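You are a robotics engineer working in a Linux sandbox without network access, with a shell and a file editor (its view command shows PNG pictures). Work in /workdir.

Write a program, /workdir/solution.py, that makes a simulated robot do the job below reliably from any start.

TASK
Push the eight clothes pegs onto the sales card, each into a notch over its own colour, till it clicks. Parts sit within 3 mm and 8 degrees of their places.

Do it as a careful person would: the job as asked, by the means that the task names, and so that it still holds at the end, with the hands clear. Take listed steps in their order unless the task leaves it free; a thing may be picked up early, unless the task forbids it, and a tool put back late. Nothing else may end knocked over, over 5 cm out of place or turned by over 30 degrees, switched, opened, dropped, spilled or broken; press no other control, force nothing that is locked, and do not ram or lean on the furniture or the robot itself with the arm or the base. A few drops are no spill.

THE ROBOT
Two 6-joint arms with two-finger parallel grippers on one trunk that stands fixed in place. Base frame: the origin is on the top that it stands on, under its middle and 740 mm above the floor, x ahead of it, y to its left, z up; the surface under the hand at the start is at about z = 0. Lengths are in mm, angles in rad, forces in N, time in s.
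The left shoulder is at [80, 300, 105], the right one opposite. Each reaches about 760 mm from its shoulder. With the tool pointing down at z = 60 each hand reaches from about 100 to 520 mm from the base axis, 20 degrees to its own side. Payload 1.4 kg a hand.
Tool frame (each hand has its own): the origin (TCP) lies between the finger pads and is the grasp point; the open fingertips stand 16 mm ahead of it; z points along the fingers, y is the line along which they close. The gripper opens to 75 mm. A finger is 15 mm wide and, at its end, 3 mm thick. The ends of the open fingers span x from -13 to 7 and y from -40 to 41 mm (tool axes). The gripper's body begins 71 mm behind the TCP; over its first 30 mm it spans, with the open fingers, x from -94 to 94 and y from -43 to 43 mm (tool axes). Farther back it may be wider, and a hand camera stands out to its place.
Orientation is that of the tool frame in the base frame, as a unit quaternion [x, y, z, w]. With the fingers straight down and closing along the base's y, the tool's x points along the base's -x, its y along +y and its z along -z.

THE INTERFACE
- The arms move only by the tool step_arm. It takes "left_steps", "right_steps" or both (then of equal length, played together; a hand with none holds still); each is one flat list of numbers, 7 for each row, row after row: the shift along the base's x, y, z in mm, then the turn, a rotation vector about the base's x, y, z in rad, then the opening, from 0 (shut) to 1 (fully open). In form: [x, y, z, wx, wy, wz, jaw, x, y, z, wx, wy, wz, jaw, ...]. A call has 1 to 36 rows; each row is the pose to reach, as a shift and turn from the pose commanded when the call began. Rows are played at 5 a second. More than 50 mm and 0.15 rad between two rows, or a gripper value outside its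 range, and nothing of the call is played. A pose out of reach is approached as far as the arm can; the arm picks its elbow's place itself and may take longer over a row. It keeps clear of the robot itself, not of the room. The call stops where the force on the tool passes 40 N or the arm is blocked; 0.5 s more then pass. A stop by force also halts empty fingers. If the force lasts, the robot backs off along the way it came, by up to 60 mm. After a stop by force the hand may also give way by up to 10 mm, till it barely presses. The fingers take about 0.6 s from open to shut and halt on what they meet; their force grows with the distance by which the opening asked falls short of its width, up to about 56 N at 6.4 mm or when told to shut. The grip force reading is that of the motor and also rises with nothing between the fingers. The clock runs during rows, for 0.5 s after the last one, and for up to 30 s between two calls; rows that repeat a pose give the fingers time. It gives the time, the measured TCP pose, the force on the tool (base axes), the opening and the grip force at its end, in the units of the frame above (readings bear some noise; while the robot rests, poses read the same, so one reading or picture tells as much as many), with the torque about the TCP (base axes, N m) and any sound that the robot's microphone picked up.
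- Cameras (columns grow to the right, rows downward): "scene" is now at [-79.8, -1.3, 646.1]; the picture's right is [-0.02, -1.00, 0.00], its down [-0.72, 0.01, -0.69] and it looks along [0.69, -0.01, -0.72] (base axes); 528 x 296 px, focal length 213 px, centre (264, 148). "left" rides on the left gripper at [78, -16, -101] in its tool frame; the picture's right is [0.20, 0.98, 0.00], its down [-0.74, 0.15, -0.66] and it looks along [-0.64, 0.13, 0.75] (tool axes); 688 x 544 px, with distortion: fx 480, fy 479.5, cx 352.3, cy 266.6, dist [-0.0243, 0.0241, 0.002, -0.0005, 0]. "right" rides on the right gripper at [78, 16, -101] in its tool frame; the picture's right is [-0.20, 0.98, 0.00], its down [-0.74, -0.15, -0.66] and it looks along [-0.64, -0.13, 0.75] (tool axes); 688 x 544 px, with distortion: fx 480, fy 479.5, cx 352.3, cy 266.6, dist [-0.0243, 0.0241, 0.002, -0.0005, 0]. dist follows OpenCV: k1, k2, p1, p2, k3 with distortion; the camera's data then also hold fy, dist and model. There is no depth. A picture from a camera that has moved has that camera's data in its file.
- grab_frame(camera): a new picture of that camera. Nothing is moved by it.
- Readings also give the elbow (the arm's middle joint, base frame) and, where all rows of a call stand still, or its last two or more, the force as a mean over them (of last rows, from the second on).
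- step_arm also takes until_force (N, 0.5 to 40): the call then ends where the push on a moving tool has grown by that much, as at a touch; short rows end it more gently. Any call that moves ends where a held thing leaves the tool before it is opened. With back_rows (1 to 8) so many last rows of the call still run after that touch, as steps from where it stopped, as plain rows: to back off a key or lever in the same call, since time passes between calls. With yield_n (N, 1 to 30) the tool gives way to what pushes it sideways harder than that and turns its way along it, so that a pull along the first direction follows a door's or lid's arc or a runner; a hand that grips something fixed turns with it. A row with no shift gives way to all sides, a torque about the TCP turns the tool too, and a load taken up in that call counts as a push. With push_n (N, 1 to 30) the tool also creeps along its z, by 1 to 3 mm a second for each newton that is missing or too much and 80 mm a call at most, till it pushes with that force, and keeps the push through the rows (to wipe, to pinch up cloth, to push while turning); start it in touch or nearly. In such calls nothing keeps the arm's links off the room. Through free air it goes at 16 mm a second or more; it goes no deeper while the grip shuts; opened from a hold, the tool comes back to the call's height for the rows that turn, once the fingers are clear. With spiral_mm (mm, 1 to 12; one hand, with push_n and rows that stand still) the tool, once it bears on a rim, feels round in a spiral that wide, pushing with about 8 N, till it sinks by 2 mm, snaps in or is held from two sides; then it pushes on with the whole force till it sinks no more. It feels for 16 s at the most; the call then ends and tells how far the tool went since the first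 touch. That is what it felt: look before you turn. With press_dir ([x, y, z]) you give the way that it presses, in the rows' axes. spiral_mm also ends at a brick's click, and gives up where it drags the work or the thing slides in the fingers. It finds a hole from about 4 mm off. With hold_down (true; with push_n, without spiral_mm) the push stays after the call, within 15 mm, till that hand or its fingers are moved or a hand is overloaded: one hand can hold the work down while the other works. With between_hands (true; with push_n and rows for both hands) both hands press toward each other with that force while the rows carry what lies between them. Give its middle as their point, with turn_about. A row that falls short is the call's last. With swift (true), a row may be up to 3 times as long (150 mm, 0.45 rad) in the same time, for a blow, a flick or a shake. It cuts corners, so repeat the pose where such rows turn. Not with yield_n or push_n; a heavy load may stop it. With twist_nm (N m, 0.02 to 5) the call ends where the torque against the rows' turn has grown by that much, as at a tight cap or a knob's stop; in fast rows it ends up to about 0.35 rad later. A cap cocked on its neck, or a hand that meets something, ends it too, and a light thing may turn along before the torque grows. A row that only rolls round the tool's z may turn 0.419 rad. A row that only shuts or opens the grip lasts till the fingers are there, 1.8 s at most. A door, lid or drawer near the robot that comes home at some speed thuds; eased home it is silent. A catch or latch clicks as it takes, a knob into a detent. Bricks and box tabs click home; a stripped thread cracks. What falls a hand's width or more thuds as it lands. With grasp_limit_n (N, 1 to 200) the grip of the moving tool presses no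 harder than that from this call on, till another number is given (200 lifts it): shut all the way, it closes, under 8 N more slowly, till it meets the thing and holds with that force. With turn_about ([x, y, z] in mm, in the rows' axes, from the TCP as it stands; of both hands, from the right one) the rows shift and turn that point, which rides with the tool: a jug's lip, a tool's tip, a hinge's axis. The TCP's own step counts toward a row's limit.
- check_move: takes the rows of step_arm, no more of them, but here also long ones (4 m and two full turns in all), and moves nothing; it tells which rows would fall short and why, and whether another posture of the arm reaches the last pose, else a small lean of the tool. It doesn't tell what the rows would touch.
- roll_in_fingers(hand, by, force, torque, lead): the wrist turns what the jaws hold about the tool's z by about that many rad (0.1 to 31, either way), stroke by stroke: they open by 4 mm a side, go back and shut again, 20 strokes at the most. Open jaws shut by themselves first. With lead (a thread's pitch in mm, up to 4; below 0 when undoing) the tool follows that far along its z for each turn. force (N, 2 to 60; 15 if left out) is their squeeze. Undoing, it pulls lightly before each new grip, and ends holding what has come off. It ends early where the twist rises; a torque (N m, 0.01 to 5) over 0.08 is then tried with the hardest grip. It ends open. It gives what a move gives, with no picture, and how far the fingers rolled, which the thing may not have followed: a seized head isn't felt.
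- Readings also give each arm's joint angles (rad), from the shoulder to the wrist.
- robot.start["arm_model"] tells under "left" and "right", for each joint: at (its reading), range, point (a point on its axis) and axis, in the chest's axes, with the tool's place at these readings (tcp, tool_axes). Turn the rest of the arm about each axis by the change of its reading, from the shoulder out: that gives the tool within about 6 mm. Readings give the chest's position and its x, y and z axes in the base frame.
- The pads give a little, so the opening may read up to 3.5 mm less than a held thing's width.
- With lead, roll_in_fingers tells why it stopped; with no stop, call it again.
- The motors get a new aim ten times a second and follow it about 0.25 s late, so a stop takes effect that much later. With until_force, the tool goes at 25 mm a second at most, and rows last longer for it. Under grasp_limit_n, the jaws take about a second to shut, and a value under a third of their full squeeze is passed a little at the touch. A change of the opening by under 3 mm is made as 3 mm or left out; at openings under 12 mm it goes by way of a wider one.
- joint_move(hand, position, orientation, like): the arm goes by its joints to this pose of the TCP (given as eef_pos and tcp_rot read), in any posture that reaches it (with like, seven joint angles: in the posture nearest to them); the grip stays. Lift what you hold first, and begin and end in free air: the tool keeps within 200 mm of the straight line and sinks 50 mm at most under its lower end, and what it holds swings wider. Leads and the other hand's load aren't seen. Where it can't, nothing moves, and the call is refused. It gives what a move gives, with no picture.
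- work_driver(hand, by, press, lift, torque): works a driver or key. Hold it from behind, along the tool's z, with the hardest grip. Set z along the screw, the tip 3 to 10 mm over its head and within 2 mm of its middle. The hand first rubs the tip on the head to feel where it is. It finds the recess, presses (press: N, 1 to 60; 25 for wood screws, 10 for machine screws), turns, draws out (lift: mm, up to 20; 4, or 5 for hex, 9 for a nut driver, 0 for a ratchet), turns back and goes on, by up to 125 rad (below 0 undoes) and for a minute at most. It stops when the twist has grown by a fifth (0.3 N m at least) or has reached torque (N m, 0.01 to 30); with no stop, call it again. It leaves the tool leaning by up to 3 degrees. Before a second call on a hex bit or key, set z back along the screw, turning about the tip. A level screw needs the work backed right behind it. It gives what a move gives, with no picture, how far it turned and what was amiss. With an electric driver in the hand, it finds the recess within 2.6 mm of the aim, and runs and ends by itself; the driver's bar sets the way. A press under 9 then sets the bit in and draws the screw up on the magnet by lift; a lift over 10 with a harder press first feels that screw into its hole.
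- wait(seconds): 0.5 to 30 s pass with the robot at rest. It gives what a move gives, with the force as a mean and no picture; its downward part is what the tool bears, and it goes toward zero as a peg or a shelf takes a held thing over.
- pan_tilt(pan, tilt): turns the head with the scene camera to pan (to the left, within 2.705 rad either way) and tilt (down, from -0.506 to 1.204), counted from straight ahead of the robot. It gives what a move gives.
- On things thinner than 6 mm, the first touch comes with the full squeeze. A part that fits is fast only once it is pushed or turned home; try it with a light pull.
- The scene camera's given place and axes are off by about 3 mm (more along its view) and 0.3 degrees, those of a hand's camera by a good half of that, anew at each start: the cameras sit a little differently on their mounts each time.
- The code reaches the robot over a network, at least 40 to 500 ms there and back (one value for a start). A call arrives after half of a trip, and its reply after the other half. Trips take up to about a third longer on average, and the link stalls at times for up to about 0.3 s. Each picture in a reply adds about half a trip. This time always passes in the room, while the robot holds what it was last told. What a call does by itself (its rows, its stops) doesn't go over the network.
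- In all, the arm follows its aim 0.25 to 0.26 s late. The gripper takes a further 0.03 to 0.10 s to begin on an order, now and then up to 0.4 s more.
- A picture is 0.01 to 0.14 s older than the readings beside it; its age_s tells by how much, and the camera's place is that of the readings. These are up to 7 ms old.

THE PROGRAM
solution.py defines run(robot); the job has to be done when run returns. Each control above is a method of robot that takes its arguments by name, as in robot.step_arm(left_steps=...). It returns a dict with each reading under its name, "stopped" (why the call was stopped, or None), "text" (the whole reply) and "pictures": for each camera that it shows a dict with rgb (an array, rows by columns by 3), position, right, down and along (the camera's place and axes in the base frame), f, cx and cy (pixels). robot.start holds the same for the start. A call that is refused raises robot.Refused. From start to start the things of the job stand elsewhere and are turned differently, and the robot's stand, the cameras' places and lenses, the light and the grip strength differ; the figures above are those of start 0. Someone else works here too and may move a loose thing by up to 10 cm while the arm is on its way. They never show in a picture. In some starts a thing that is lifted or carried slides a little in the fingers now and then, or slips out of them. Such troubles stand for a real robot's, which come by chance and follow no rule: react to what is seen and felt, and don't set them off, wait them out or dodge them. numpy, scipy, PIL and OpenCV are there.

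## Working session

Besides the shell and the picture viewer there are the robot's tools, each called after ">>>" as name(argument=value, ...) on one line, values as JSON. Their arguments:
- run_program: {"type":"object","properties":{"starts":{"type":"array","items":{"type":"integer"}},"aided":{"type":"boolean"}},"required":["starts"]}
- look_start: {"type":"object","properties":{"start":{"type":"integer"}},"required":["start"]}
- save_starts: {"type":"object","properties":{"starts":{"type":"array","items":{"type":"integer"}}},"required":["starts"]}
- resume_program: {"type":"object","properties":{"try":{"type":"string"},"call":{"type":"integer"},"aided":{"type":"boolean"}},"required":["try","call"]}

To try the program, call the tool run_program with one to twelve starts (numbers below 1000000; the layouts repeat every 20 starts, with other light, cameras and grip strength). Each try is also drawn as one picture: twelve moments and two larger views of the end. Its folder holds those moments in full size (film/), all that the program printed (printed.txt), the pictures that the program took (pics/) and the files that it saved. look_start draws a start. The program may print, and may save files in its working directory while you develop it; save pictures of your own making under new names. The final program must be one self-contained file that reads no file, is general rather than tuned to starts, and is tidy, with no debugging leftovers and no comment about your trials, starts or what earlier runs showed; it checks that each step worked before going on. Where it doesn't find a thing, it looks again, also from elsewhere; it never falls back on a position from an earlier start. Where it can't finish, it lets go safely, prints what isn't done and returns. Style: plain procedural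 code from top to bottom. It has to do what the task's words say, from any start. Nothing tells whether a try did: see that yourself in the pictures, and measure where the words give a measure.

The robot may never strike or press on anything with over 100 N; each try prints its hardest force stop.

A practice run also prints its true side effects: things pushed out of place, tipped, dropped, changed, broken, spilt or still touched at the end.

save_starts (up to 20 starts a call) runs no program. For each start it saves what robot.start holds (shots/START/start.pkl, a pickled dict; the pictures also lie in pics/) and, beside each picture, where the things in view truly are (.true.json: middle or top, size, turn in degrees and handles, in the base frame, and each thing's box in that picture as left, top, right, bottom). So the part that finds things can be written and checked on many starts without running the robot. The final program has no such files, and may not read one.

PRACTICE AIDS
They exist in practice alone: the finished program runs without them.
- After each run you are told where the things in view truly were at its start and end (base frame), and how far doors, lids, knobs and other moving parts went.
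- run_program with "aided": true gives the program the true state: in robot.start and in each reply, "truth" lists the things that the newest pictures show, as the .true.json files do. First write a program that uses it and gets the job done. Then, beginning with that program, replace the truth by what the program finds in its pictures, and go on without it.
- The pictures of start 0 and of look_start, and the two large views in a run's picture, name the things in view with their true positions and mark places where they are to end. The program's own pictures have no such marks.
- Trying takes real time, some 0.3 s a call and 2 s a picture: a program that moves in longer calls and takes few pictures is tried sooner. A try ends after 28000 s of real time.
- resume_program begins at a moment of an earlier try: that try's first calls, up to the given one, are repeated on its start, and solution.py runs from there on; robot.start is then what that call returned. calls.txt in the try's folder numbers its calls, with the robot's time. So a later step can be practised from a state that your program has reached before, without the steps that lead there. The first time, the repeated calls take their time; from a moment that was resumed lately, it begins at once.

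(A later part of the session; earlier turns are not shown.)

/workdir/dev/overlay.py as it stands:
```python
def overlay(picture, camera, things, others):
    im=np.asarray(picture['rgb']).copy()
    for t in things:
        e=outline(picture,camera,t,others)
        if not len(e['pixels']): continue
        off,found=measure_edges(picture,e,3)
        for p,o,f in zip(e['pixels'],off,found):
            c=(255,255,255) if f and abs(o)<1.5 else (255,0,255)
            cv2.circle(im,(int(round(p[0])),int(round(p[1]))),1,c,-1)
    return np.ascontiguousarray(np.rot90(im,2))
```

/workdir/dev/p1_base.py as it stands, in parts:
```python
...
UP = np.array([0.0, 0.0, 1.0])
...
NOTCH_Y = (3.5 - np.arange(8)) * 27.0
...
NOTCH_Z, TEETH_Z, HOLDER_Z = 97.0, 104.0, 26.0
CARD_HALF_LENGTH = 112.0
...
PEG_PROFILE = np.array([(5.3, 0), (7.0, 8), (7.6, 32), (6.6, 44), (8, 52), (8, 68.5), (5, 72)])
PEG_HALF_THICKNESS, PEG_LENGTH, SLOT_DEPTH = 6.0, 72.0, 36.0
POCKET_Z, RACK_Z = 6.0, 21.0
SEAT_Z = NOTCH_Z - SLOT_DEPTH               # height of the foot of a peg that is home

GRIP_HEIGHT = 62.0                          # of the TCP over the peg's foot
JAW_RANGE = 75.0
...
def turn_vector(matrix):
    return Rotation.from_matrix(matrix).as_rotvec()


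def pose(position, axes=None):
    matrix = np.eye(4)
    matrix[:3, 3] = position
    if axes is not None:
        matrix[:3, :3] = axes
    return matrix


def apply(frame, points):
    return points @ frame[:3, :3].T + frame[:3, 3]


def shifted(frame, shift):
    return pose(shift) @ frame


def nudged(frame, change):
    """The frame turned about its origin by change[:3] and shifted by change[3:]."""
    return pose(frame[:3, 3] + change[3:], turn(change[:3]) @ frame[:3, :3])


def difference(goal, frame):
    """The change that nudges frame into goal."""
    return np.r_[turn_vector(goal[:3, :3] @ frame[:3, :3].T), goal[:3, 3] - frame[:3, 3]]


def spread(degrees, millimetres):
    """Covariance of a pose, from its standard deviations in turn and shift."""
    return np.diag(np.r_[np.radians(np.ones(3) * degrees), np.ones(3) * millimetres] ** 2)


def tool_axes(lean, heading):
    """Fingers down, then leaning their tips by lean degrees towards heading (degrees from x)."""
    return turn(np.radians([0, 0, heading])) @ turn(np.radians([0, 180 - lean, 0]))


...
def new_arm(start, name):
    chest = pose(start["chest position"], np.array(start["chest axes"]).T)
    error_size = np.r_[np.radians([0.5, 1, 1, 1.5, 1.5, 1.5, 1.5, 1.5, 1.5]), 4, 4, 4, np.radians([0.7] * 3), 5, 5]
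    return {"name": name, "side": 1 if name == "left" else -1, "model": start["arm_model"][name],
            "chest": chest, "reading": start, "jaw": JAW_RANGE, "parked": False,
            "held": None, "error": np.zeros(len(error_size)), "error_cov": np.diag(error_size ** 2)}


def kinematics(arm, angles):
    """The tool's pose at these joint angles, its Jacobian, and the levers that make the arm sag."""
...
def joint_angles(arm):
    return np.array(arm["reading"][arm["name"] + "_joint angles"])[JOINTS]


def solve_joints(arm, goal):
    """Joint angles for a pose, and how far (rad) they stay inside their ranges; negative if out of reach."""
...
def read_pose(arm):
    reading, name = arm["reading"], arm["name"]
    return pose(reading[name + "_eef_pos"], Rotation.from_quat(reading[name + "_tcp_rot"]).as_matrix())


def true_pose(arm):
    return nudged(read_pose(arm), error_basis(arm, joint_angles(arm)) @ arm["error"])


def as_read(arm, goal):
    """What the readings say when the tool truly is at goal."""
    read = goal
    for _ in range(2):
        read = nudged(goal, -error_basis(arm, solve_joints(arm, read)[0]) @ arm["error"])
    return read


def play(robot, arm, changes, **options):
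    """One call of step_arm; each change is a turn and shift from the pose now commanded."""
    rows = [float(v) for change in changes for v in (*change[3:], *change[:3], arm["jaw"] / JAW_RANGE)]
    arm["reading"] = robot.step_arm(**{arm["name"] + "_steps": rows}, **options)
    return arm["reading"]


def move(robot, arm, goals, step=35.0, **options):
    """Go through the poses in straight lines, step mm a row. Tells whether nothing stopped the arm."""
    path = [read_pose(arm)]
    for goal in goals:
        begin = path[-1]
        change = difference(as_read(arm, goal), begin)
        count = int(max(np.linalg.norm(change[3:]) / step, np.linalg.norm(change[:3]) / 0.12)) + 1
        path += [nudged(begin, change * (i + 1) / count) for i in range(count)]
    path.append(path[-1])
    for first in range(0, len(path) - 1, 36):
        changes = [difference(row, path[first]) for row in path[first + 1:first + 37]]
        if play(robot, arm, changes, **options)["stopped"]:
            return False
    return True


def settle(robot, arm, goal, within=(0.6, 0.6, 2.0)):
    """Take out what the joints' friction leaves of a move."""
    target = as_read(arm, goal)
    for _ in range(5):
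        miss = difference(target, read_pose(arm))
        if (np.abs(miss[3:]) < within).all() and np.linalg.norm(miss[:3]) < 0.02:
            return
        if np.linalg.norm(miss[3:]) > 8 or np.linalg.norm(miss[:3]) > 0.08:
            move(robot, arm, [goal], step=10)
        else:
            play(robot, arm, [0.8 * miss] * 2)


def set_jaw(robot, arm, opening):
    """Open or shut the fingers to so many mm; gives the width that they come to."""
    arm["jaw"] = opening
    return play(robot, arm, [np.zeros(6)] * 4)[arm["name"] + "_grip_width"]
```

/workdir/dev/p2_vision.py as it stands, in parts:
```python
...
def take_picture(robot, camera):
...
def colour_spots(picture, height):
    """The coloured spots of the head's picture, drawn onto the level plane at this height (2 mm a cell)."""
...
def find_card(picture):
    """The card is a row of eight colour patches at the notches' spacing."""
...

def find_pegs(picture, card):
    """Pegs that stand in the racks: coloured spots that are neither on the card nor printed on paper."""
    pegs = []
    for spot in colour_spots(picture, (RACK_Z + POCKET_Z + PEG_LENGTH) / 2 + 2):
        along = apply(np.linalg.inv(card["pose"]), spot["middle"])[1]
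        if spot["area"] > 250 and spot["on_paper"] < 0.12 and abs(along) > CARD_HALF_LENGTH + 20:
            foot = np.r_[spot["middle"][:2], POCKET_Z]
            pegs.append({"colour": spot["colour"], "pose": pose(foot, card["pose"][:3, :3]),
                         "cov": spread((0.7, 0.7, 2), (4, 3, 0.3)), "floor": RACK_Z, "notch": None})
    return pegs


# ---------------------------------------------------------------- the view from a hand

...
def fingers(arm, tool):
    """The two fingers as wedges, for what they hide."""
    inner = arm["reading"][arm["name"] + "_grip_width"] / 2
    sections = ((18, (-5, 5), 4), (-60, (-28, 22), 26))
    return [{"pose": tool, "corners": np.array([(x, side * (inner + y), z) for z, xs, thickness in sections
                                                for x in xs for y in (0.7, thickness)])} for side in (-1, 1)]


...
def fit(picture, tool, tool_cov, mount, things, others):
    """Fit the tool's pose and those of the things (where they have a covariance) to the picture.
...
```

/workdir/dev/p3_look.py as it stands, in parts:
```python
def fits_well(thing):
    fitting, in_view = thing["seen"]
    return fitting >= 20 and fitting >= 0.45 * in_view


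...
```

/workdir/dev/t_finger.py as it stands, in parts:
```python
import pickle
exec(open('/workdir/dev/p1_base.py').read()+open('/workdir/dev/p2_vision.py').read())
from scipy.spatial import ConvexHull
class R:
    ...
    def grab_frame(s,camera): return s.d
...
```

```bash
cd /workdir && python3 - <<'EOF'
s=open('dev/p1_base.py').read()
s=s.replace("GRIP_HEIGHT = 62.0                          # of the TCP over the peg's foot",
"""GRIP_POINT = np.array([0.0, 0.0, 64.0])     # where the TCP holds a peg, in the peg's frame
LANE_X = -45.0                              # pegs are carried along this line in front of the card
HOVER_Z = TEETH_Z + 7                       # height of a peg's foot before it is let down""")
a=s.index('def move(robot'); b=s.index('def settle')
s=s[:a]+'''def follow(robot, arm, path, **options):
    """Play a path of poses, as they are read. Tells whether nothing stopped the arm."""
    path = [read_pose(arm)] + path + path[-1:]
    for first in range(0, len(path) - 1, 36):
        changes = [difference(row, path[first]) for row in path[first + 1:first + 37]]
        if play(robot, arm, changes, **options)["stopped"]:
            return False
    return True


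def move(robot, arm, goals, step=25.0, **options):
    """Go through the poses in straight lines, step mm a row."""
    path = [read_pose(arm)]
    for goal in goals:
        begin = path[-1]
        change = difference(as_read(arm, goal), begin)
        count = int(max(np.linalg.norm(change[3:]) / step, np.linalg.norm(change[:3]) / 0.1)) + 1
        path += [nudged(begin, change * (i + 1) / count) for i in range(count)]
    return follow(robot, arm, path[1:], **options)


def swing(robot, arm, goal):
    """Go to a far pose by turning the joints evenly, which keeps the whole way within reach."""
    begin, end = joint_angles(arm), solve_joints(arm, as_read(arm, goal))[0]
    count = int(np.abs(end - begin).max() / 0.12) + 2
    while True:
        path = [kinematics(arm, angles)[0] for angles in np.linspace(begin, end, count)]
        rows = np.array([difference(b, a) for a, b in zip(path, path[1:])])
        if np.linalg.norm(rows[:, 3:], axis=1).max() < 35 and np.linalg.norm(rows[:, :3], axis=1).max() < 0.1:
            return follow(robot, arm, path[1:])
        count += 1


'''+s[b:]
open('dev/p1_base.py','w').write(s)
s=open('dev/p2_vision.py').read()
a=s.index('def find_pegs'); b=s.index('# ---------------------------------------------------------------- the view from a hand')
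s=s[:a]+'''def find_pegs(picture, card):
    """Pegs that stand in the racks: coloured spots beside the card that aren't printed on paper."""
    pegs = []
    for spot in colour_spots(picture, (RACK_Z + POCKET_Z + PEG_LENGTH) / 2 + 4):
        behind, along, _ = apply(np.linalg.inv(card["pose"]), spot["middle"])
        if spot["area"] > 250 and spot["on_paper"] < 0.12 and abs(along) > CARD_HALF_LENGTH + 20 and behind < 100:
            foot = np.r_[spot["middle"][:2], POCKET_Z]
            pegs.append({"colour": spot["colour"], "pose": pose(foot, card["pose"][:3, :3]),
                         "cov": spread((0.7, 0.7, 2), (4, 3, 0.3)), "floor": RACK_Z})
    return pegs


'''+s[b:]
open('dev/p2_vision.py','w').write(s)
EOF
cat >> dev/p3_look.py <<'EOF'
def check_held(picture, arm):
    """Fit the held peg anew, since it may slide or turn between the pads. Tells whether it was seen."""
    held, hand = arm["held"], np.eye(4)
    mount = np.linalg.inv(read_pose(arm)) @ picture["pose"]
    # Its frame is moved to the pads, about which it turns.
    grip = held["pose"]
    peg = dict(held, expected=grip)
    lever = np.r_[np.radians([0, 1, 0]), np.cross(np.radians([0, 1, 0]), grip[:3, 3])]
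    peg["cov"] = spread((1, 0.3, 1), (0.5, 1.2, 0.7)) + np.outer(lever, lever)
    fit(picture, hand, spread(1e-3, 1e-3), mount, [peg], fingers(arm, hand))
    held["seen"] = peg["seen"]
    if fits_well(peg):
        held["pose"] = peg["pose"]
    return fits_well(peg)


EOF
cat > dev/p4_job.py <<'EOF'
# ---------------------------------------------------------------- planning

def on_card(card, x, y, z):
    """The pose of an upright peg with its foot at this point of the card's frame."""
    return card["pose"] @ pose([x, y, z])


def carry_path(card, peg, notch):
    """The peg's poses from its pocket to the lane in front of its notch."""
    x, y, _ = apply(np.linalg.inv(card["pose"]), peg["pose"][:3, 3])
    lifted = shifted(peg["pose"], 36 * UP)
    return [lifted, on_card(card, min(LANE_X, x - 25), y, lifted[2, 3]), on_card(card, LANE_X, NOTCH_Y[notch], HOVER_Z)]


def best_grip(arm, card, peg, notch):
    """The grip that takes this peg to this notch with most room in the joints: (score, tool in the peg's frame).

    The fingers close either across the peg, so that the camera faces the card, or on its front and back.
    """
    way = [peg["pose"], *carry_path(card, peg, notch)] + [on_card(card, 0, NOTCH_Y[notch], z) for z in (HOVER_Z, SEAT_Z)]
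    best = (-1.0, None)
    for lean, turned in ((26, 0), (30, 0), (34, 0), (28, 1), (33, 1)):
        grip = pose(GRIP_POINT, tool_axes(lean, -90 * arm["side"] * turned))
        room = 0.2
        for place in way[::-1]:
            room = min(room, solve_joints(arm, place @ grip)[1]) if room > 0 else room
        score = room - 0.09 * turned - 0.001 * lean
        if room > 0.03 and score > best[0]:
            best = (score, grip)
    return best


def choose(arms, card, pegs, notches):
    """Share the pegs of one colour out among its notches; gives peg, arm and grip for the first notch."""
    ways = {}
    for (i, peg), notch in itertools.product(enumerate(pegs), notches):
        ways[i, notch] = max(((*best_grip(arm, card, peg, notch), arm) for arm in arms), key=lambda way: way[0])
    orders = itertools.permutations(range(len(pegs)), min(len(pegs), len(notches)))
    order = max(orders, key=lambda order: sorted(ways[pair][0] for pair in zip(order, notches)), default=())
    if not order or ways[order[0], notches[0]][1] is None:
        return None
    _, grip, arm = ways[order[0], notches[0]]
    return pegs[order[0]], arm, grip


# ---------------------------------------------------------------- the steps of the job

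def park(robot, arm):
    """Swing the arm out to its side, clear of the work, the other arm and the head's view."""
    if not arm["parked"]:
        arm["parked"] = swing(robot, arm, pose([190, 470 * arm["side"], 180], tool_axes(20, 55 * arm["side"])))


def survey(robot):
    """Find the card and the pegs, turning the head elsewhere while something is missing."""
    card, pegs = None, []
    for pan, tilt in ((0, 1.0), (0, 0.8), (0.4, 1.1), (-0.4, 1.1), (0, 0.55)):
        robot.pan_tilt(pan=pan, tilt=tilt)
        picture = take_picture(robot, "scene")
        card = card or find_card(picture)
        if card:
            pegs += [peg for peg in find_pegs(picture, card)
                     if all(np.linalg.norm(peg["pose"][:3, 3] - known["pose"][:3, 3]) > 20 for known in pegs)]
            if len(pegs) >= len(NOTCH_Y):
                break
    return card, pegs


def pick(robot, arm, peg, grip, scene, racked):
    """Take a peg by its head, still in its pocket."""
    width = 2 * (PEG_HALF_THICKNESS if abs(grip[1, 1]) > 0.7 else PEG_PROFILE[:, 0].max())
    arm["jaw"] = width + 20
    swing(robot, arm, shifted(peg["pose"] @ grip, 70 * UP))
    for height, reach in ((40, 20), (0, 6)):
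        goal = shifted(peg["pose"] @ grip, height * UP)
        move(robot, arm, [goal], step=12)
        settle(robot, arm, goal, within=(1, 1, 2))
        near = [other for other in racked if np.linalg.norm(other["pose"][:3, 3] - peg["pose"][:3, 3]) < 140]
        if not (look(take_picture(robot, arm["name"]), arm, near, scene, reach) and fits_well(peg)):
            return False
        for other in filter(fits_well, near):
            other["cov"] = spread((0.7, 0.7, 1.5), (1.5, 1.5, 0.3))
    settle(robot, arm, peg["pose"] @ grip)
    held = np.linalg.inv(true_pose(arm)) @ peg["pose"]
    gripped = set_jaw(robot, arm, 0)
    note("gripped", gripped, difference(np.linalg.inv(held), grip))
    arm["held"] = {"colour": peg["colour"], "pose": held}
    return width - 3.5 < gripped < width + 1.5


def carrying(arm, place):
    """The tool's pose that puts the held peg at this place."""
    return place @ np.linalg.inv(arm["held"]["pose"])


def put_on_card(robot, arm, card, peg, notch, scene):
    y = NOTCH_Y[notch]
    lifted, *rest = carry_path(card, peg, notch)
    move(robot, arm, [carrying(arm, lifted)], step=8)
    check_held(take_picture(robot, arm["name"]), arm)
    move(robot, arm, [carrying(arm, place) for place in rest])
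    look(take_picture(robot, arm["name"]), arm, [card], scene, 16)
    hover = on_card(card, 0, y, HOVER_Z)
    move(robot, arm, [carrying(arm, hover)], step=12)
    for _ in range(3):
        settle(robot, arm, carrying(arm, hover))
        picture = take_picture(robot, arm["name"])
        check_held(picture, arm)
        look(picture, arm, [card], scene, 4)
        miss = difference(hover, true_pose(arm) @ arm["held"]["pose"])
        note("hover miss", miss)
        if np.abs(miss[3:5]).max() < 0.8:
            break
    for i in range(32):
        r = play(robot, arm, [np.array([0, 0, 0, 0, 0, -2.0])] * 2)
        foot = np.linalg.inv(card["pose"]) @ true_pose(arm) @ arm["held"]["pose"]
        note(i, foot[:3, 3], np.degrees(turn_vector(foot[:3, :3])), r[arm["name"] + "_force"], r["stopped"], [k for k in r["text"].split("\n") if ":" not in k or "sound" in k or "click" in k])
        if r["stopped"] or "click" in r["text"]:
            print(r["text"], r.keys())
            break
    take_picture(robot, arm["name"])
    set_jaw(robot, arm, 17)
    move(robot, arm, [shifted(true_pose(arm), 40 * UP)], step=8)
    take_picture(robot, arm["name"])


def run(robot):
    arms = [new_arm(robot.start, name) for name in ("left", "right")]
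    for arm in arms:
        x, y, z = read_pose(arm)[:3, 3]
        move(robot, arm, [pose([x - 30, y, max(z, 165)], tool_axes(12, 0))])
        park(robot, arm)
    card, pegs = survey(robot)
    note(card["pose"][:3, 3], card["colours"], [(p["colour"], p["pose"][:2, 3]) for p in pegs])
    notches = [n for n in range(8) if card["colours"][n] == 0]
    peg, arm, grip = choose(arms, card, [p for p in pegs if p["colour"] == 0], notches)
    arm["parked"] = False
    view = on_card(card, LANE_X - 10, NOTCH_Y[notches[0]], HOVER_Z) @ grip
    swing(robot, arm, view)
    look(take_picture(robot, arm["name"]), arm, [card], [card] + pegs, 24)
    if pick(robot, arm, peg, grip, [card] + pegs, pegs):
        pegs = [p for p in pegs if p is not peg]
        put_on_card(robot, arm, card, peg, notches[0], [card] + pegs)
EOF
cat > dev/wrap.py <<'EOF'


# ================================================================ DEV ONLY
import pickle
np.set_printoptions(precision=1, suppress=True, linewidth=250)
DEV = {"n": 0, "log": [], "truth": None, "card": None, "out": open("notes.txt", "w")}
def note(*a):
    print(f"[{DEV['n']}]", *a, file=DEV["out"], flush=True)
class Logged:
    def __init__(self, robot):
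        self.robot, self.start = robot, robot.start
    def __getattr__(self, name):
        f = getattr(self.robot, name)
        def call(**kw):
            r = f(**kw); DEV["n"] += 1
            if r.get("truth"): DEV["truth"] = r["truth"]
            extra = [k for k in r["text"].split("\n") if k and not k.startswith(("left", "right", "time_s", "chest", "head pan", "taken"))]
            if r.get("stopped") or extra: note(name, "STOPPED:", r.get("stopped"), extra)
            return r
        return call
_run, _look, _check_held = run, look, check_held
def true_peg(near):
    T = DEV["truth"]
    if not T: return ""
    c = [t for t in T if t["name"] == "sales card"]
    if c: DEV["card"] = np.array(c[0]["centre"]) * [1, 1, 0]
    ps = [t for t in T if t["name"] == "clothes peg"]
    if not ps or DEV["card"] is None: return ""
    t = min(ps, key=lambda t: np.linalg.norm(np.array(t["centre"]) - DEV["card"] - near))
    return f"true {np.array(t['centre']) - DEV['card']} tilt {t['tilt']} yaw {t['yaw']}"
def look(picture, arm, things, scene, reach):
    before = true_pose(arm)
    ok = _look(picture, arm, things, scene, reach)
    tool = true_pose(arm); ch = difference(tool, before)
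    DEV["cardpose"] = scene[0]["pose"]
    extra = ""
    held = [dict(arm["held"], pose=tool @ arm["held"]["pose"])] if arm["held"] else []
    if held:
        c = apply(np.linalg.inv(scene[0]["pose"]) @ held[0]["pose"], np.array([0, 0, 36.]))
        extra = f"held centre {c} {true_peg(c)}"
    note("look", arm["name"], ok, [t["seen"] for t in things], np.degrees(ch[:3]), ch[3:], extra)
    cam = tool @ np.linalg.inv(read_pose(arm)) @ picture["pose"]
    im = overlay(picture, cam, things + held, scene + held + fingers(arm, tool))
    cv2.putText(im, str(DEV["n"]), (10, 30), 0, 1, (255, 255, 0), 2)
    cv2.imwrite(f"ov_{DEV['n']:03d}.jpg", im[..., ::-1])
    return ok
def check_held(picture, arm, *a, **k):
    before = arm["held"]["pose"]
    ok = _check_held(picture, arm, *a, **k)
    ch = difference(arm["held"]["pose"], before)
    note("held", ok, arm["held"].get("seen"), np.degrees(ch[:3]), ch[3:])
    return ok
def run(robot):
    if robot.start.get("truth"): DEV["truth"] = robot.start["truth"]; true_peg(np.zeros(3))
    _run(Logged(robot))
EOF
cat > dev/build.sh <<'EOF'
#!/bin/bash
cd /workdir/dev
if [ "$1" = final ]; then cat p1_base.py p2_vision.py p3_look.py p4_job.py | grep -v '^ *note(' > ../solution.py
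else cat p1_base.py p2_vision.py p3_look.py p4_job.py overlay.py wrap.py > ../solution.py; fi
python3 -m py_compile ../solution.py && rm -rf ../__pycache__
EOF
cat > dev/grid.py <<'EOF'
import sys,cv2,numpy as np,glob
d=sys.argv[1]; ids=sys.argv[2:]
fs=[f'{d}/ov_{int(i):03d}.jpg' for i in ids] if ids else sorted(glob.glob(d+'/ov_*.jpg'))
ims=[cv2.imread(f) for f in fs]
n=2 if len(ims)<=4 else 3 if len(ims)<=9 else 4
while len(ims)%n: ims.append(ims[0]*0)
g=np.vstack([np.hstack(ims[i:i+n]) for i in range(0,len(ims),n)])
if g.shape[1]>1500: g=cv2.resize(g,None,fx=1500/g.shape[1],fy=1500/g.shape[1],interpolation=cv2.INTER_AREA)
cv2.imwrite('/tmp/g.png',g)
EOF
chmod +x dev/build.sh; dev/build.sh
```

```text
(no output)
```

>>> run_program(starts=[0], aided=true)

```text
start 0: the program ran to its end; ended at 74 s after 61 calls; force stops 0; side effects: none; picture: runs/008_start0/film.png
truly, at the start (base frame, mm): clothes peg middle [240.0, 234.0, 42.0], turned -90.0 degrees; clothes peg middle [240.0, -192.0, 42.0], turned -90.0 degrees; clothes peg middle [240.0, 318.0, 42.0], turned -90.0 degrees; clothes peg middle [240.0, -318.0, 42.0], turned -90.0 degrees; clothes peg middle [240.0, 276.0, 42.0], turned -90.0 degrees; clothes peg middle [240.0, 192.0, 42.0], turned -90.0 degrees; clothes peg middle [240.0, -276.0, 42.0], turned -90.0 degrees; clothes peg middle [240.0, -234.0, 42.0], turned -90.0 degrees; leaflet middle [538.0, -126.0, 133.0], turned -82.0 degrees; sales card carton middle [630.0, -520.0, 70.0], turned -93.0 degrees; sales card middle [260.0, 0.0, 55.0], turned -90.0 degrees
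truly, at the end (base frame, mm): clothes peg middle [257.0, 95.0, 110.0], turned -91.0 degrees; clothes peg middle [240.0, -192.0, 42.0], turned -90.0 degrees; clothes peg middle [240.0, 318.0, 42.0], turned -90.0 degrees; clothes peg middle [240.0, -318.0, 42.0], turned -90.0 degrees; clothes peg middle [240.0, 276.0, 42.0], turned -90.0 degrees; clothes peg middle [240.0, 192.0, 42.0], turned -90.0 degrees; clothes peg middle [240.0, -276.0, 42.0], turned -90.0 degrees; clothes peg middle [240.0, -234.0, 42.0], turned -90.0 degrees; sales card middle [259.0, 0.0, 55.0], turned -90.0 degrees; leaflet middle [538.0, -126.0, 133.0], turned -82.0 degrees
```

```bash
cd /workdir && cat runs/008_start0/notes.txt | sed 's/array//g'; cat runs/008_start0/printed.txt | head -50; python3 dev/grid.py runs/008_start0; ls runs/008_start0/pics
```

```text
[6] [260.4   4.2   0. ] [0, 1, 2, 3, 3, 2, 1, 0] [(0, ([ 240.8, -231. ])), (0, ([240.8, 240. ])), (1, ([ 235.4, -270.9])), (1, ([ 235.1, -186. ])), (2, ([241.3, 198.2])), (2, ([240.8, 324.8])), (3, ([ 241.9, -317.7])), (3, ([242.6, 283. ]))]
[8] look left True [(191, 193)] [2.6 1.2 1.6] [ 7.  14.1 -7. ] 
[11] look left True [(65, 67), (47, 59), (68, 68), (67, 67)] [-1.  -0.4 -0.3] [ 1.4 -2.1  1.7] 
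[13] look left True [(65, 67), (47, 59), (67, 69), (47, 47)] [-0.1 -0.   0. ] [ 0.6  0.2 -0. ] 
[14] gripped 11.2 [-0.   0.  -0.   0.2  0.1  0.3]
[16] held True (75, 76) [1.1 1.1 0.1] [ 1.4 -1.5 -0.7]
[18] look left True [(175, 183)] [ 0.2  0.1 -0.1] [-0.4 -0.  -0.4] held centre [-46.3  95.1 147.3] true [-48.  95. 147.] tilt 1 yaw -90.0
[20] held True (55, 66) [-0.1 -0.1 -0.2] [-0.2  0.2 -0.1]
[20] look left True [(25, 26)] [ 0.   0.1 -0.1] [-0.6 -1.2  0. ] held centre [ -1.   94.  147.7] true [ -3.  94. 149.] tilt 1 yaw -90.0
[20] hover miss [-0.  -0.  -0.   1.   0.4 -0.7]
[23] held True (61, 75) [0.1 0.2 0. ] [ 0.2 -0.4 -0.1]
[23] look left True [(28, 29)] [ 0.   0.  -0.1] [-0.3 -0.2  0.4] held centre [ -0.4  93.5 146.6] true [ -2.  93. 147.] tilt 1 yaw -90.0
[23] hover miss [ 0.  -0.   0.   0.7  1.1  0.4]
[25] held True (55, 64) [-0.1 -0.1 -0. ] [-0.2  0.3 -0.1]
[25] look left True [(26, 26)] [-0.   0.  -0.1] [-0.1 -0.2 -0.1] held centre [ -0.1  93.9 147.1] true [ -2.  94. 148.] tilt 1 yaw -91.0
[25] hover miss [ 0.  -0.   0.   0.3  0.6 -0.1]
[26] 0 [ -0.5  93.9 109.5] [-0.1  0.1 -0.5] [0.4, -0.3, 0.5] None []
[27] 1 [ -0.4  94.6 106.9] [ 0.1  0.1 -0.5] [0.6, -0.5, 1.1] None []
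[28] 2 [ -0.2  94.4 105. ] [ 0.  -0.  -0.6] [0.0, -1.8, 1.5] None []
[29] 3 [  0.   94.6 103.2] [ 0.1  0.1 -0.5] [-0.1, -0.2, 1.3] None []
[30] 4 [ -0.5  94.7 101.3] [ 0.2  0.1 -0.6] [-0.7, -0.8, 0.6] None []
[31] 5 [-0.5 94.8 98.8] [ 0.  -0.  -0.7] [0.5, -0.7, 0.1] None []
[32] 6 [ 0.1 94.7 97.1] [ 0.  -0.  -0.7] [-0.9, -1.0, 0.5] None []
[33] 7 [-0.7 94.6 95. ] [ 0.2  0.1 -0.7] [0.4, -1.2, 1.4] None []
[34] 8 [-0.8 95.1 92.6] [ 0.2  0.1 -0.7] [1.2, -1.6, 0.5] None []
[35] 9 [-0.5 94.8 90.7] [ 0.1  0.1 -0.6] [1.1, -0.6, 0.6] None []
[36] 10 [-0.6 94.7 88.5] [ 0.2  0.1 -0.7] [0.4, -0.2, 1.4] None []
[37] 11 [-1.  95.1 87.4] [ 0.1 -0.  -0.6] [-0.4, 0.0, 1.3] None []
[38] 12 [-0.8 94.8 86.2] [ 0.   0.1 -0.7] [1.0, -0.3, 0.8] None []
[39] 13 [-0.8 94.8 84.3] [ 0.   0.1 -0.7] [-0.4, -0.9, 0.6] None []
[40] 14 [-0.3 95.1 84. ] [-0.1 -0.1 -0.6] [-0.4, -1.2, 3.0] None []
[41] 15 [-0.2 94.8 83.6] [-0.5 -0.3 -0.5] [-1.4, -2.7, 4.3] None []
[42] 16 [-0.1 94.9 83.3] [-0.6 -0.5 -0.5] [-0.5, -0.5, 3.5] None []
[43] 17 [-0.1 94.5 83. ] [-0.7 -0.6 -0.6] [-1.6, -1.1, 5.2] None []
[44] 18 [-0.7 94.2 82.8] [-1.  -0.6 -0.5] [-0.7, -0.2, 5.0] None []
[45] 19 [-0.4 94.2 82.3] [-1.  -0.6 -0.5] [-0.5, 0.0, 6.9] None []
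[46] 20 [-1.1 94.1 81.3] [-1.2 -0.6 -0.7] [-2.2, -0.1, 8.2] None []
[47] 21 [-1.2 93.9 80.6] [-1.3 -0.8 -0.6] [-1.4, 0.3, 8.5] None []
[48] 22 [-0.8 93.9 79.3] [-1.3 -0.8 -0.6] [-1.6, -0.2, 8.4] None []
[49] 23 [-1.3 93.4 78.1] [-1.6 -0.9 -0.8] [-1.3, 0.5, 8.0] None []
[50] 24 [-1.1 93.3 76.5] [-1.6 -1.  -0.7] [-2.2, 0.2, 7.8] None []
[51] 25 [-1.2 93.4 75.7] [-1.6 -0.9 -0.7] [-2.5, 1.2, 9.7] None []
[52] 26 [-1.3 93.4 75.2] [-1.6 -0.9 -0.7] [-2.1, 0.2, 10.8] None []
[53] 27 [-1.6 93.4 74.5] [-2.  -1.  -0.7] [-3.5, 0.4, 11.9] None []
[54] 28 [-1.8 93.2 74. ] [-2.2 -1.2 -0.8] [-4.2, 1.1, 10.7] None []
[55] 29 [-1.5 93.2 73.5] [-2.2 -1.2 -0.8] [-3.4, 1.7, 12.7] None []
[56] 30 [-1.8 93.  73. ] [-2.2 -1.2 -0.8] [-4.0, 0.8, 14.3] None []
[57] 31 [-0.6 92.8 72.6] [-2.6 -1.7 -0.9] [-4.1, 1.3, 13.3] None []
000_left.json
000_left.png
000_right.json
000_right.png
000_scene.json
000_scene.png
007_scene.json
007_scene.png
009_left.json
009_left.png
013_left.json
013_left.png
015_left.json
015_left.png
019_left.json
019_left.png
021_left.json
021_left.png
024_left.json
024_left.png
027_left.json
027_left.png
030_left.json
030_left.png
069_left.json
069_left.png
073_left.json
073_left.png
```

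View /tmp/g.png

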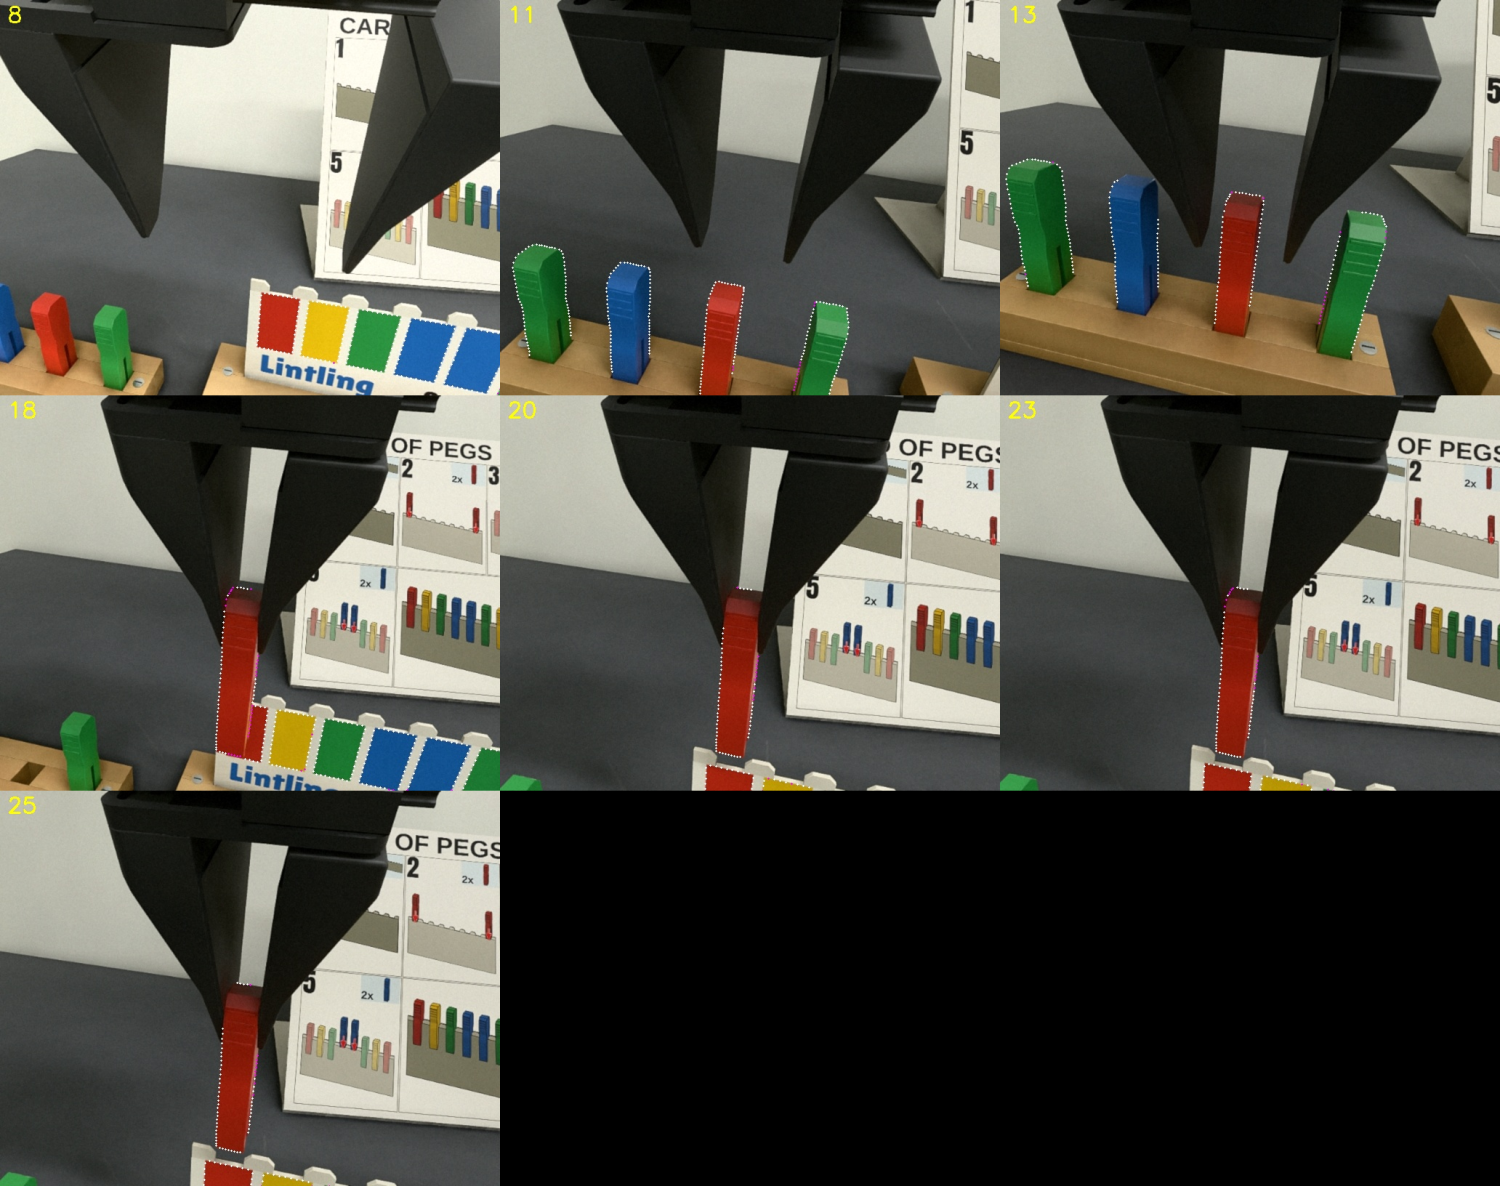

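```bash
cd /workdir && sed -n 30,40p runs/008_start0/calls.txt; cat > solution.py <<'EOF'
import numpy as np, pickle
from scipy.spatial.transform import Rotation as Rot
def run(robot):
    r0=robot.start; print(list(r0.keys()))
    R0=Rot.from_quat(r0['left_tcp_rot']); log=[r0]
    def show(r):
        log.append({k:v for k,v in r.items() if k!='pictures'})
        print(np.round(np.array(r['left_eef_pos'])-r0['left_eef_pos'],1),np.degrees((Rot.from_quat(r['left_tcp_rot'])*R0.inv()).as_rotvec()).round(1),r['left_force'],r['left_moment'],r['stopped'],r['time_s'],[k for k in r["text"].split("\n") if k and not k.startswith(("left", "right", "time_s", "chest", "head pan", "taken"))],[k for k in r if k not in r0])
    for f in (10,16,22,28):
        show(robot.step_arm(left_steps=[0,0,0,0,0,0,0]*15,push_n=f,press_dir=[0,0,-1]))
    show(robot.wait(seconds=0.5))
    robot.grab_frame(camera='left')
    show(robot.step_arm(left_steps=[0,0,0,0,0,0,0.23]*4))
    show(robot.step_arm(left_steps=[0,0,10,0,0,0,0.23,0,0,20,0,0,0,0.23,0,0,40,0,0,0,0.23]))
EOF
```

```text
30 40.0 s step_arm
31 41.1 s step_arm
32 42.2 s step_arm
33 43.3 s step_arm
34 44.4 s step_arm
35 45.5 s step_arm
36 46.6 s step_arm
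37 47.7 s step_arm
38 48.8 s step_arm
39 49.8 s step_arm
40 50.9 s step_arm
```

>>> resume_program(try="008_start0", call=36, aided=true)

```text
start 0: the program ran to its end; ended at 66 s after 8 calls; force stops 0; side effects: sales card is still touched; picture: runs/009_start0/film.png
truly, at the start (base frame, mm): clothes peg middle [240.0, 234.0, 42.0], turned -90.0 degrees; clothes peg middle [240.0, -192.0, 42.0], turned -90.0 degrees; clothes peg middle [240.0, 318.0, 42.0], turned -90.0 degrees; clothes peg middle [240.0, -318.0, 42.0], turned -90.0 degrees; clothes peg middle [240.0, 276.0, 42.0], turned -90.0 degrees; clothes peg middle [240.0, 192.0, 42.0], turned -90.0 degrees; clothes peg middle [240.0, -276.0, 42.0], turned -90.0 degrees; clothes peg middle [240.0, -234.0, 42.0], turned -90.0 degrees; leaflet middle [538.0, -126.0, 133.0], turned -82.0 degrees; sales card carton middle [630.0, -520.0, 70.0], turned -93.0 degrees; sales card middle [260.0, 0.0, 55.0], turned -90.0 degrees
truly, at the end (base frame, mm): clothes peg middle [258.0, 94.0, 97.0], turned -92.0 degrees; clothes peg middle [240.0, -192.0, 42.0], turned -90.0 degrees; clothes peg middle [240.0, 318.0, 42.0], turned -90.0 degrees; clothes peg middle [240.0, -318.0, 42.0], turned -90.0 degrees; clothes peg middle [240.0, 276.0, 42.0], turned -90.0 degrees; clothes peg middle [240.0, 192.0, 42.0], turned -90.0 degrees; clothes peg middle [240.0, -276.0, 42.0], turned -90.0 degrees; clothes peg middle [240.0, -234.0, 42.0], turned -90.0 degrees; sales card middle [259.0, 0.0, 55.0], turned -90.0 degrees; leaflet middle [538.0, -126.0, 133.0], turned -82.0 degrees
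['stopped', 'text', 'time_s', 'left_eef_pos', 'left_tcp_rot', 'left_force', 'left_moment', 'left_grip_width', 'left_gripper_force', 'left_joint angles', 'left_elbow', 'right_eef_pos', 'right_tcp_rot', 'right_force', 'right_moment', 'right_grip_width', 'right_gripper_force', 'right_joint angles', 'right_elbow', "left joints allow a turn about the tool's z of", 'chest position', 'chest axes', 'head pan, tilt', 'truth', 'pictures', 'arm_model']
[ -1.6   1.5 -10. ] [-1.6 -0.9  0.1] [-2.7, -0.2, 11.6] [0.13, 0.3, 0.11] None 50.3 [] ['left_mean force', 'right_mean force']
[ -0.6   0.9 -16.3] [-2.5 -2.  -0.2] [-2.9, 1.3, 15.8] [0.21, 0.46, 0.03] None 54.0 [] ['left_mean force', 'right_mean force']
[  1.4  -0.3 -31.9] [-2.9 -2.8 -0.2] [-3.4, 2.8, 20.0] [0.32, 0.51, 0.09] None 57.6 ['heard: snap'] ['left_mean force', 'right_mean force', 'heard']
[  4.1   0.4 -35.2] [-2.9 -4.4 -0.5] [-7.5, 3.4, 26.8] [0.44, 0.42, 0.01] None 61.3 [] ['left_mean force', 'right_mean force']
[  4.2   0.4 -35.2] [-3.  -4.5 -0.6] [-6.9, 4.1, 27.6] [0.42, 0.39, 0.02] None 62.5 [] ['left_mean force', 'right_mean force']
[ 14.9  -6.1 -61.9] [-2.4 -5.   1. ] [0.6, -0.8, 5.3] [0.14, 0.08, -0.06] None 64.5 [] ['left_mean force', 'right_mean force']
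[  3.6   1.2 -40.3] [-0.3 -1.3  0.7] [-2.6, 2.6, -3.0] [-0.04, -0.06, 0.03] None 65.8 [] []
```

```bash
cd /workdir && cat dev/p1_base.py > solution.py && cat >> solution.py <<'EOF'
import pickle
def run(robot):
    arm=new_arm(robot.start,'left'); arm['jaw']=0
    log=[({k:v for k,v in robot.start.items() if k!='pictures'},np.zeros(6))]
    cmd=read_pose(arm)
    seq=[(0,0,0,0,0,-6)]*10+[(0,0,0,0,0,6)]*5+[(0,0,0,4,0,0)]*2+[(0,0,0,-4,0,0)]*4+[(0,0,0,4,0,0)]*2+[(0,0,0,0,4,0)]*2+[(0,0,0,0,-4,0)]*4+[(0,0,0,0,4,0)]*2+[(0,0,.04,0,0,0)]*2+[(0,0,-.04,0,0,0)]*4
    for c in seq:
        c=np.array(c,float); r=play(robot,arm,[c]*4); cmd=nudged(cmd,c)
        log.append((r,cmd))
        d=difference(cmd,read_pose(arm))
        print(np.degrees(d[:3]).round(1),d[3:].round(1),r['left_mean force'],r['left_moment'],r.get('heard'),r['left_eef_pos'][2])
    pickle.dump(log,open('log.pkl','wb'))
EOF
```

```text
(no output)
```

>>> resume_program(try="008_start0", call=36, aided=true)

```text
start 0: the program ran to its end; ended at 102 s after 37 calls; force stops 0; side effects: red peg is still touched; picture: runs/010_start0/film.png
truly, at the start (base frame, mm): clothes peg middle [240.0, 234.0, 42.0], turned -90.0 degrees; clothes peg middle [240.0, -192.0, 42.0], turned -90.0 degrees; clothes peg middle [240.0, 318.0, 42.0], turned -90.0 degrees; clothes peg middle [240.0, -318.0, 42.0], turned -90.0 degrees; clothes peg middle [240.0, 276.0, 42.0], turned -90.0 degrees; clothes peg middle [240.0, 192.0, 42.0], turned -90.0 degrees; clothes peg middle [240.0, -276.0, 42.0], turned -90.0 degrees; clothes peg middle [240.0, -234.0, 42.0], turned -90.0 degrees; leaflet middle [538.0, -126.0, 133.0], turned -82.0 degrees; sales card carton middle [630.0, -520.0, 70.0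], turned -93.0 degrees; sales card middle [260.0, 0.0, 55.0], turned -90.0 degrees
truly, at the end (base frame, mm): clothes peg middle [262.0, 94.0, 97.0], turned -92.0 degrees; clothes peg middle [240.0, -192.0, 42.0], turned -90.0 degrees; clothes peg middle [240.0, 318.0, 42.0], turned -90.0 degrees; clothes peg middle [240.0, -318.0, 42.0], turned -90.0 degrees; clothes peg middle [240.0, 276.0, 42.0], turned -90.0 degrees; clothes peg middle [240.0, 192.0, 42.0], turned -90.0 degrees; clothes peg middle [240.0, -276.0, 42.0], turned -90.0 degrees; clothes peg middle [240.0, -234.0, 42.0], turned -90.0 degrees; sales card middle [261.0, 0.0, 55.0], turned -90.0 degrees; leaflet middle [538.0, -126.0, 133.0], turned -82.0 degrees
] None 143.2
[2.8 2.6 0.2] [ -1.8   0.3 -27.7] [-3.3, 2.16, 15.53] [0.18, 0.35, -0.01] None 134.8
[2.8 2.7 0.2] [ -1.8   0.5 -30.6] [-3.98, 2.15, 19.12] [0.28, 0.46, 0.05] snap 131.7
[2.8 2.7 0.2] [ -1.9   0.4 -24.8] [-4.07, 3.81, 12.76] [0.15, 0.36, 0.04] None 131.9
[2.5 2.6 0.2] [ -2.3   0.6 -19. ] [-3.03, 3.74, 9.23] [-0.02, 0.21, -0.05] None 132.1
[2.1 2.2 0.1] [ -2.8   1.1 -13.2] [-1.76, 3.09, 4.56] [-0.05, 0.06, 0.02] None 132.3
[ 1.7  1.9 -0.1] [-3.3  1.5 -7.4] [-0.65, 2.34, 1.28] [-0.06, -0.02, -0.01] None 132.5
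[ 1.   1.4 -0.1] [-3.5  1.4 -2.8] [-0.95, 1.86, -1.76] [-0.01, -0.06, 0.02] None 133.9
[ 0.9  0.8 -0.3] [-1.3  1.5 -2.7] [-1.69, 1.01, -0.89] [-0.04, -0.05, 0.04] None 133.8
[ 1.   0.2 -0.2] [ 1.   0.6 -1.6] [-2.71, 1.0, -0.81] [-0.04, -0.15, 0.07] None 132.7
[ 1.   0.3 -0.1] [-1.7  1.7 -1.8] [1.32, -0.8, 0.16] [-0.02, 0.02, -0.03] None 132.9
[ 0.8  0.8 -0.3] [-4.   2.  -2.2] [1.93, -0.83, 0.51] [-0.08, -0.04, -0.03] None 133.3
[ 0.8  1.4 -0.4] [-6.5  1.9 -2.7] [2.01, -1.41, 0.34] [0.02, -0.09, -0.05] None 133.8
[ 0.8  2.  -0.6] [-8.8  2.3 -2.7] [2.43, -1.28, -0.51] [-0.02, -0.14, -0.02] None 133.8
[ 0.7  2.  -0.7] [-5.6  1.4 -2.8] [0.26, 0.58, -0.59] [-0.07, -0.12, 0.03] None 133.9
[ 0.8  1.4 -0.8] [-3.4  0.9 -2.2] [-0.98, 0.55, -1.32] [-0.03, -0.08, 0.1] None 133.3
[ 1.   1.2 -0.7] [-4.2  3.8 -2.4] [0.91, -2.63, 0.63] [-0.02, -0.1, 0.02] None 133.5
[ 1.7  1.2 -0.6] [-4.3  6.3 -2.7] [0.68, -3.16, 0.79] [-0.06, -0.06, 0.02] None 133.8
[ 1.7  1.2 -0.5] [-3.8  3.  -2.6] [0.09, 0.73, -1.42] [-0.08, -0.04, 0.0] None 133.7
[ 1.2  0.9 -0.3] [-3.7  0.9 -1.5] [-0.29, 1.65, -1.53] [-0.03, -0.12, 0.02] None 132.6
[ 0.7  1.  -0.4] [-3.8 -1.4 -2.2] [-0.21, 2.67, -0.91] [-0.08, -0.06, 0.0] None 133.3
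[ 0.2  1.1 -0.4] [-3.5 -4.3 -3.6] [0.04, 3.33, -0.1] [-0.12, -0.03, 0.0] None 134.7
[ 0.3  1.2 -0.5] [-3.5 -0.7 -3.4] [0.94, -1.43, 1.62] [0.0, -0.03, 0.05] None 134.5
[ 0.4  1.2 -0.6] [-4.   1.3 -2.6] [0.8, -1.66, 1.36] [-0.01, -0.08, 0.03] None 133.7
[ 0.7  1.2 -0. ] [-3.8  1.3 -2.3] [-0.17, 1.45, -1.56] [-0.04, -0.06, -0.03] None 133.4
[0.6 1.2 1.3] [-3.3  1.7 -2.4] [0.47, 2.16, -0.66] [-0.11, -0.1, -0.37] None 133.5
[ 0.4  1.2 -0.7] [-3.8  1.4 -2.3] [1.01, -0.7, 0.46] [-0.07, -0.07, -0.01] None 133.4
[ 0.4  1.1 -1.2] [-3.7  1.1 -1.9] [-0.18, -0.05, -0.08] [-0.05, -0.09, 0.03] None 133.0
[ 0.6  1.2 -1.2] [-3.9  1.3 -2.2] [0.9, -1.24, 0.85] [-0.07, -0.02, 0.1] None 133.3
[ 0.8  1.1 -2.5] [-4.5  0.9 -2.1] [0.31, -2.24, 1.34] [-0.01, -0.04, 0.4] None 133.2
```

```bash
cd /workdir && head -12 runs/010_start0/printed.txt; cat > dev/t_stiff.py <<'EOF'
import pickle
exec(open('/workdir/dev/p1_base.py').read())
np.set_printoptions(precision=3,suppress=True,linewidth=220)
log=pickle.load(open('runs/010_start0/log.pkl','rb'))
arm=new_arm(log[0][0],'left')
DQ=[];T=[]
for r,cmd in log[1:]:
    arm['reading']=r
    q=joint_angles(arm); tool,J,_=kinematics(arm,q)
    dq=solve_joints(arm,cmd)[0]-solve_joints(arm,read_pose(arm))[0]
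    w=np.r_[np.array(r['left_moment'])*1000,r['left_mean force']]
    tau=-J.T@w/1000
    DQ.append(dq);T.append(tau)
DQ=np.array(DQ);T=np.array(T)
print(np.c_[np.degrees(DQ),T][:16])
for j in range(6):
    A=np.c_[DQ[:,j],np.ones(len(DQ))]
    k=np.linalg.lstsq(A,T[:,j],rcond=None)[0]; print(j,k,(A@k-T[:,j]).std())
EOF
python3 dev/t_stiff.py
```

```text
[ 0.   0.1 -0.1] [ 0.7 -0.6 -1.3] [0.37, -0.71, 1.04] [0.01, 0.01, 0.02] None 156.4
[ 0.7  0.5 -0.1] [ 0.8 -0.9 -6.3] [-0.27, -0.96, 3.68] [0.03, 0.07, 0.03] None 155.4
[ 1.1  0.8 -0.1] [  1.1  -1.4 -11.5] [-1.51, -0.08, 6.51] [0.02, 0.14, 0.11] None 154.6
[ 1.4  1.1 -0. ] [  1.5  -1.8 -16.3] [-1.93, -0.2, 9.43] [0.12, 0.24, 0.06] None 153.4
[1.8 1.2 0.1] [  1.8  -1.  -17.9] [-2.25, 0.22, 10.16] [0.15, 0.25, 0.04] None 149.0
[2.2 1.4 0.1] [  2.5  -1.4 -21.9] [-3.1, 0.61, 13.14] [0.14, 0.35, 0.05] None 147.0
[2.6 1.9 0.2] [  1.3  -1.2 -26.5] [-3.61, 1.39, 15.31] [0.21, 0.45, 0.09] None 145.6
[2.8 2.8 0.2] [ -1.2  -0.5 -30.1] [-3.61, 2.42, 17.71] [0.26, 0.4, 0.04] None 143.2
[2.8 2.6 0.2] [ -1.8   0.3 -27.7] [-3.3, 2.16, 15.53] [0.18, 0.35, -0.01] None 134.8
[2.8 2.7 0.2] [ -1.8   0.5 -30.6] [-3.98, 2.15, 19.12] [0.28, 0.46, 0.05] snap 131.7
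[2.8 2.7 0.2] [ -1.9   0.4 -24.8] [-4.07, 3.81, 12.76] [0.15, 0.36, 0.04] None 131.9
[2.5 2.6 0.2] [ -2.3   0.6 -19. ] [-3.03, 3.74, 9.23] [-0.02, 0.21, -0.05] None 132.1
[[-0.117  0.233  0.073 -0.269 -0.164 -0.197 -0.039  0.222  0.47   0.23  -0.005 -0.045]
 [ 0.     0.926  0.471 -0.545  0.024 -0.074 -0.214  0.884  1.199  0.291  0.062 -0.064]
 [-0.033  1.44   1.107 -1.201 -0.059 -0.114 -0.225  1.674  1.752  0.097  0.076 -0.113]
 [-0.024  1.912  1.717 -1.856 -0.003 -0.034 -0.387  2.31   2.504  0.113  0.103 -0.042]
 [-0.102  2.175  1.798 -1.883  0.104 -0.072 -0.395  2.5    2.607  0.023  0.079  0.002]
 [-0.117  2.851  2.043 -2.292  0.183 -0.122 -0.488  3.255  3.335 -0.011  0.146 -0.016]
 [-0.025  3.252  2.593 -2.607  0.088  0.113 -0.406  3.767  3.757 -0.147  0.079 -0.004]
 [-0.075  3.633  2.808 -2.336 -0.503  0.365 -0.251  4.455  4.376 -0.133 -0.173  0.107]
 [ 0.058  3.436  2.479 -1.948 -0.264  0.418 -0.287  3.936  3.816 -0.111 -0.095  0.11 ]
 [-0.028  3.596  2.984 -2.565 -0.382  0.367 -0.377  4.75   4.723 -0.098 -0.105  0.089]
 [ 0.004  3.467  1.767 -1.207 -0.368  0.398 -0.076  3.243  2.513 -0.706 -0.098  0.132]
 [-0.035  2.966  0.927 -0.201 -0.498  0.44   0.042  2.51   1.747 -0.585 -0.102  0.146]
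 [ 0.032  2.288  0.296  0.603 -0.426  0.39   0.255  1.33   0.643 -0.51  -0.181  0.073]
 [ 0.061  1.57  -0.281  1.272 -0.466  0.183  0.315  0.469 -0.061 -0.386 -0.188  0.078]
 [ 0.07   0.786 -0.476  1.401 -0.529  0.155  0.186 -0.374 -0.986 -0.548 -0.078  0.065]
 [-0.08   0.62  -0.198  0.708 -0.231 -0.29  -0.12  -0.127 -0.64  -0.421  0.098 -0.008]]
0 [57.719 -0.11 ] 0.184003083317583
1 [66.592 -0.372] 0.5515322799054518
2 [83.56   0.239] 0.3049456866915426
3 [2.811 0.009] 0.42255466966907107
4 [ 5.837 -0.01 ] 0.11448693034899014
5 [10.955  0.004] 0.04913711238361221
```

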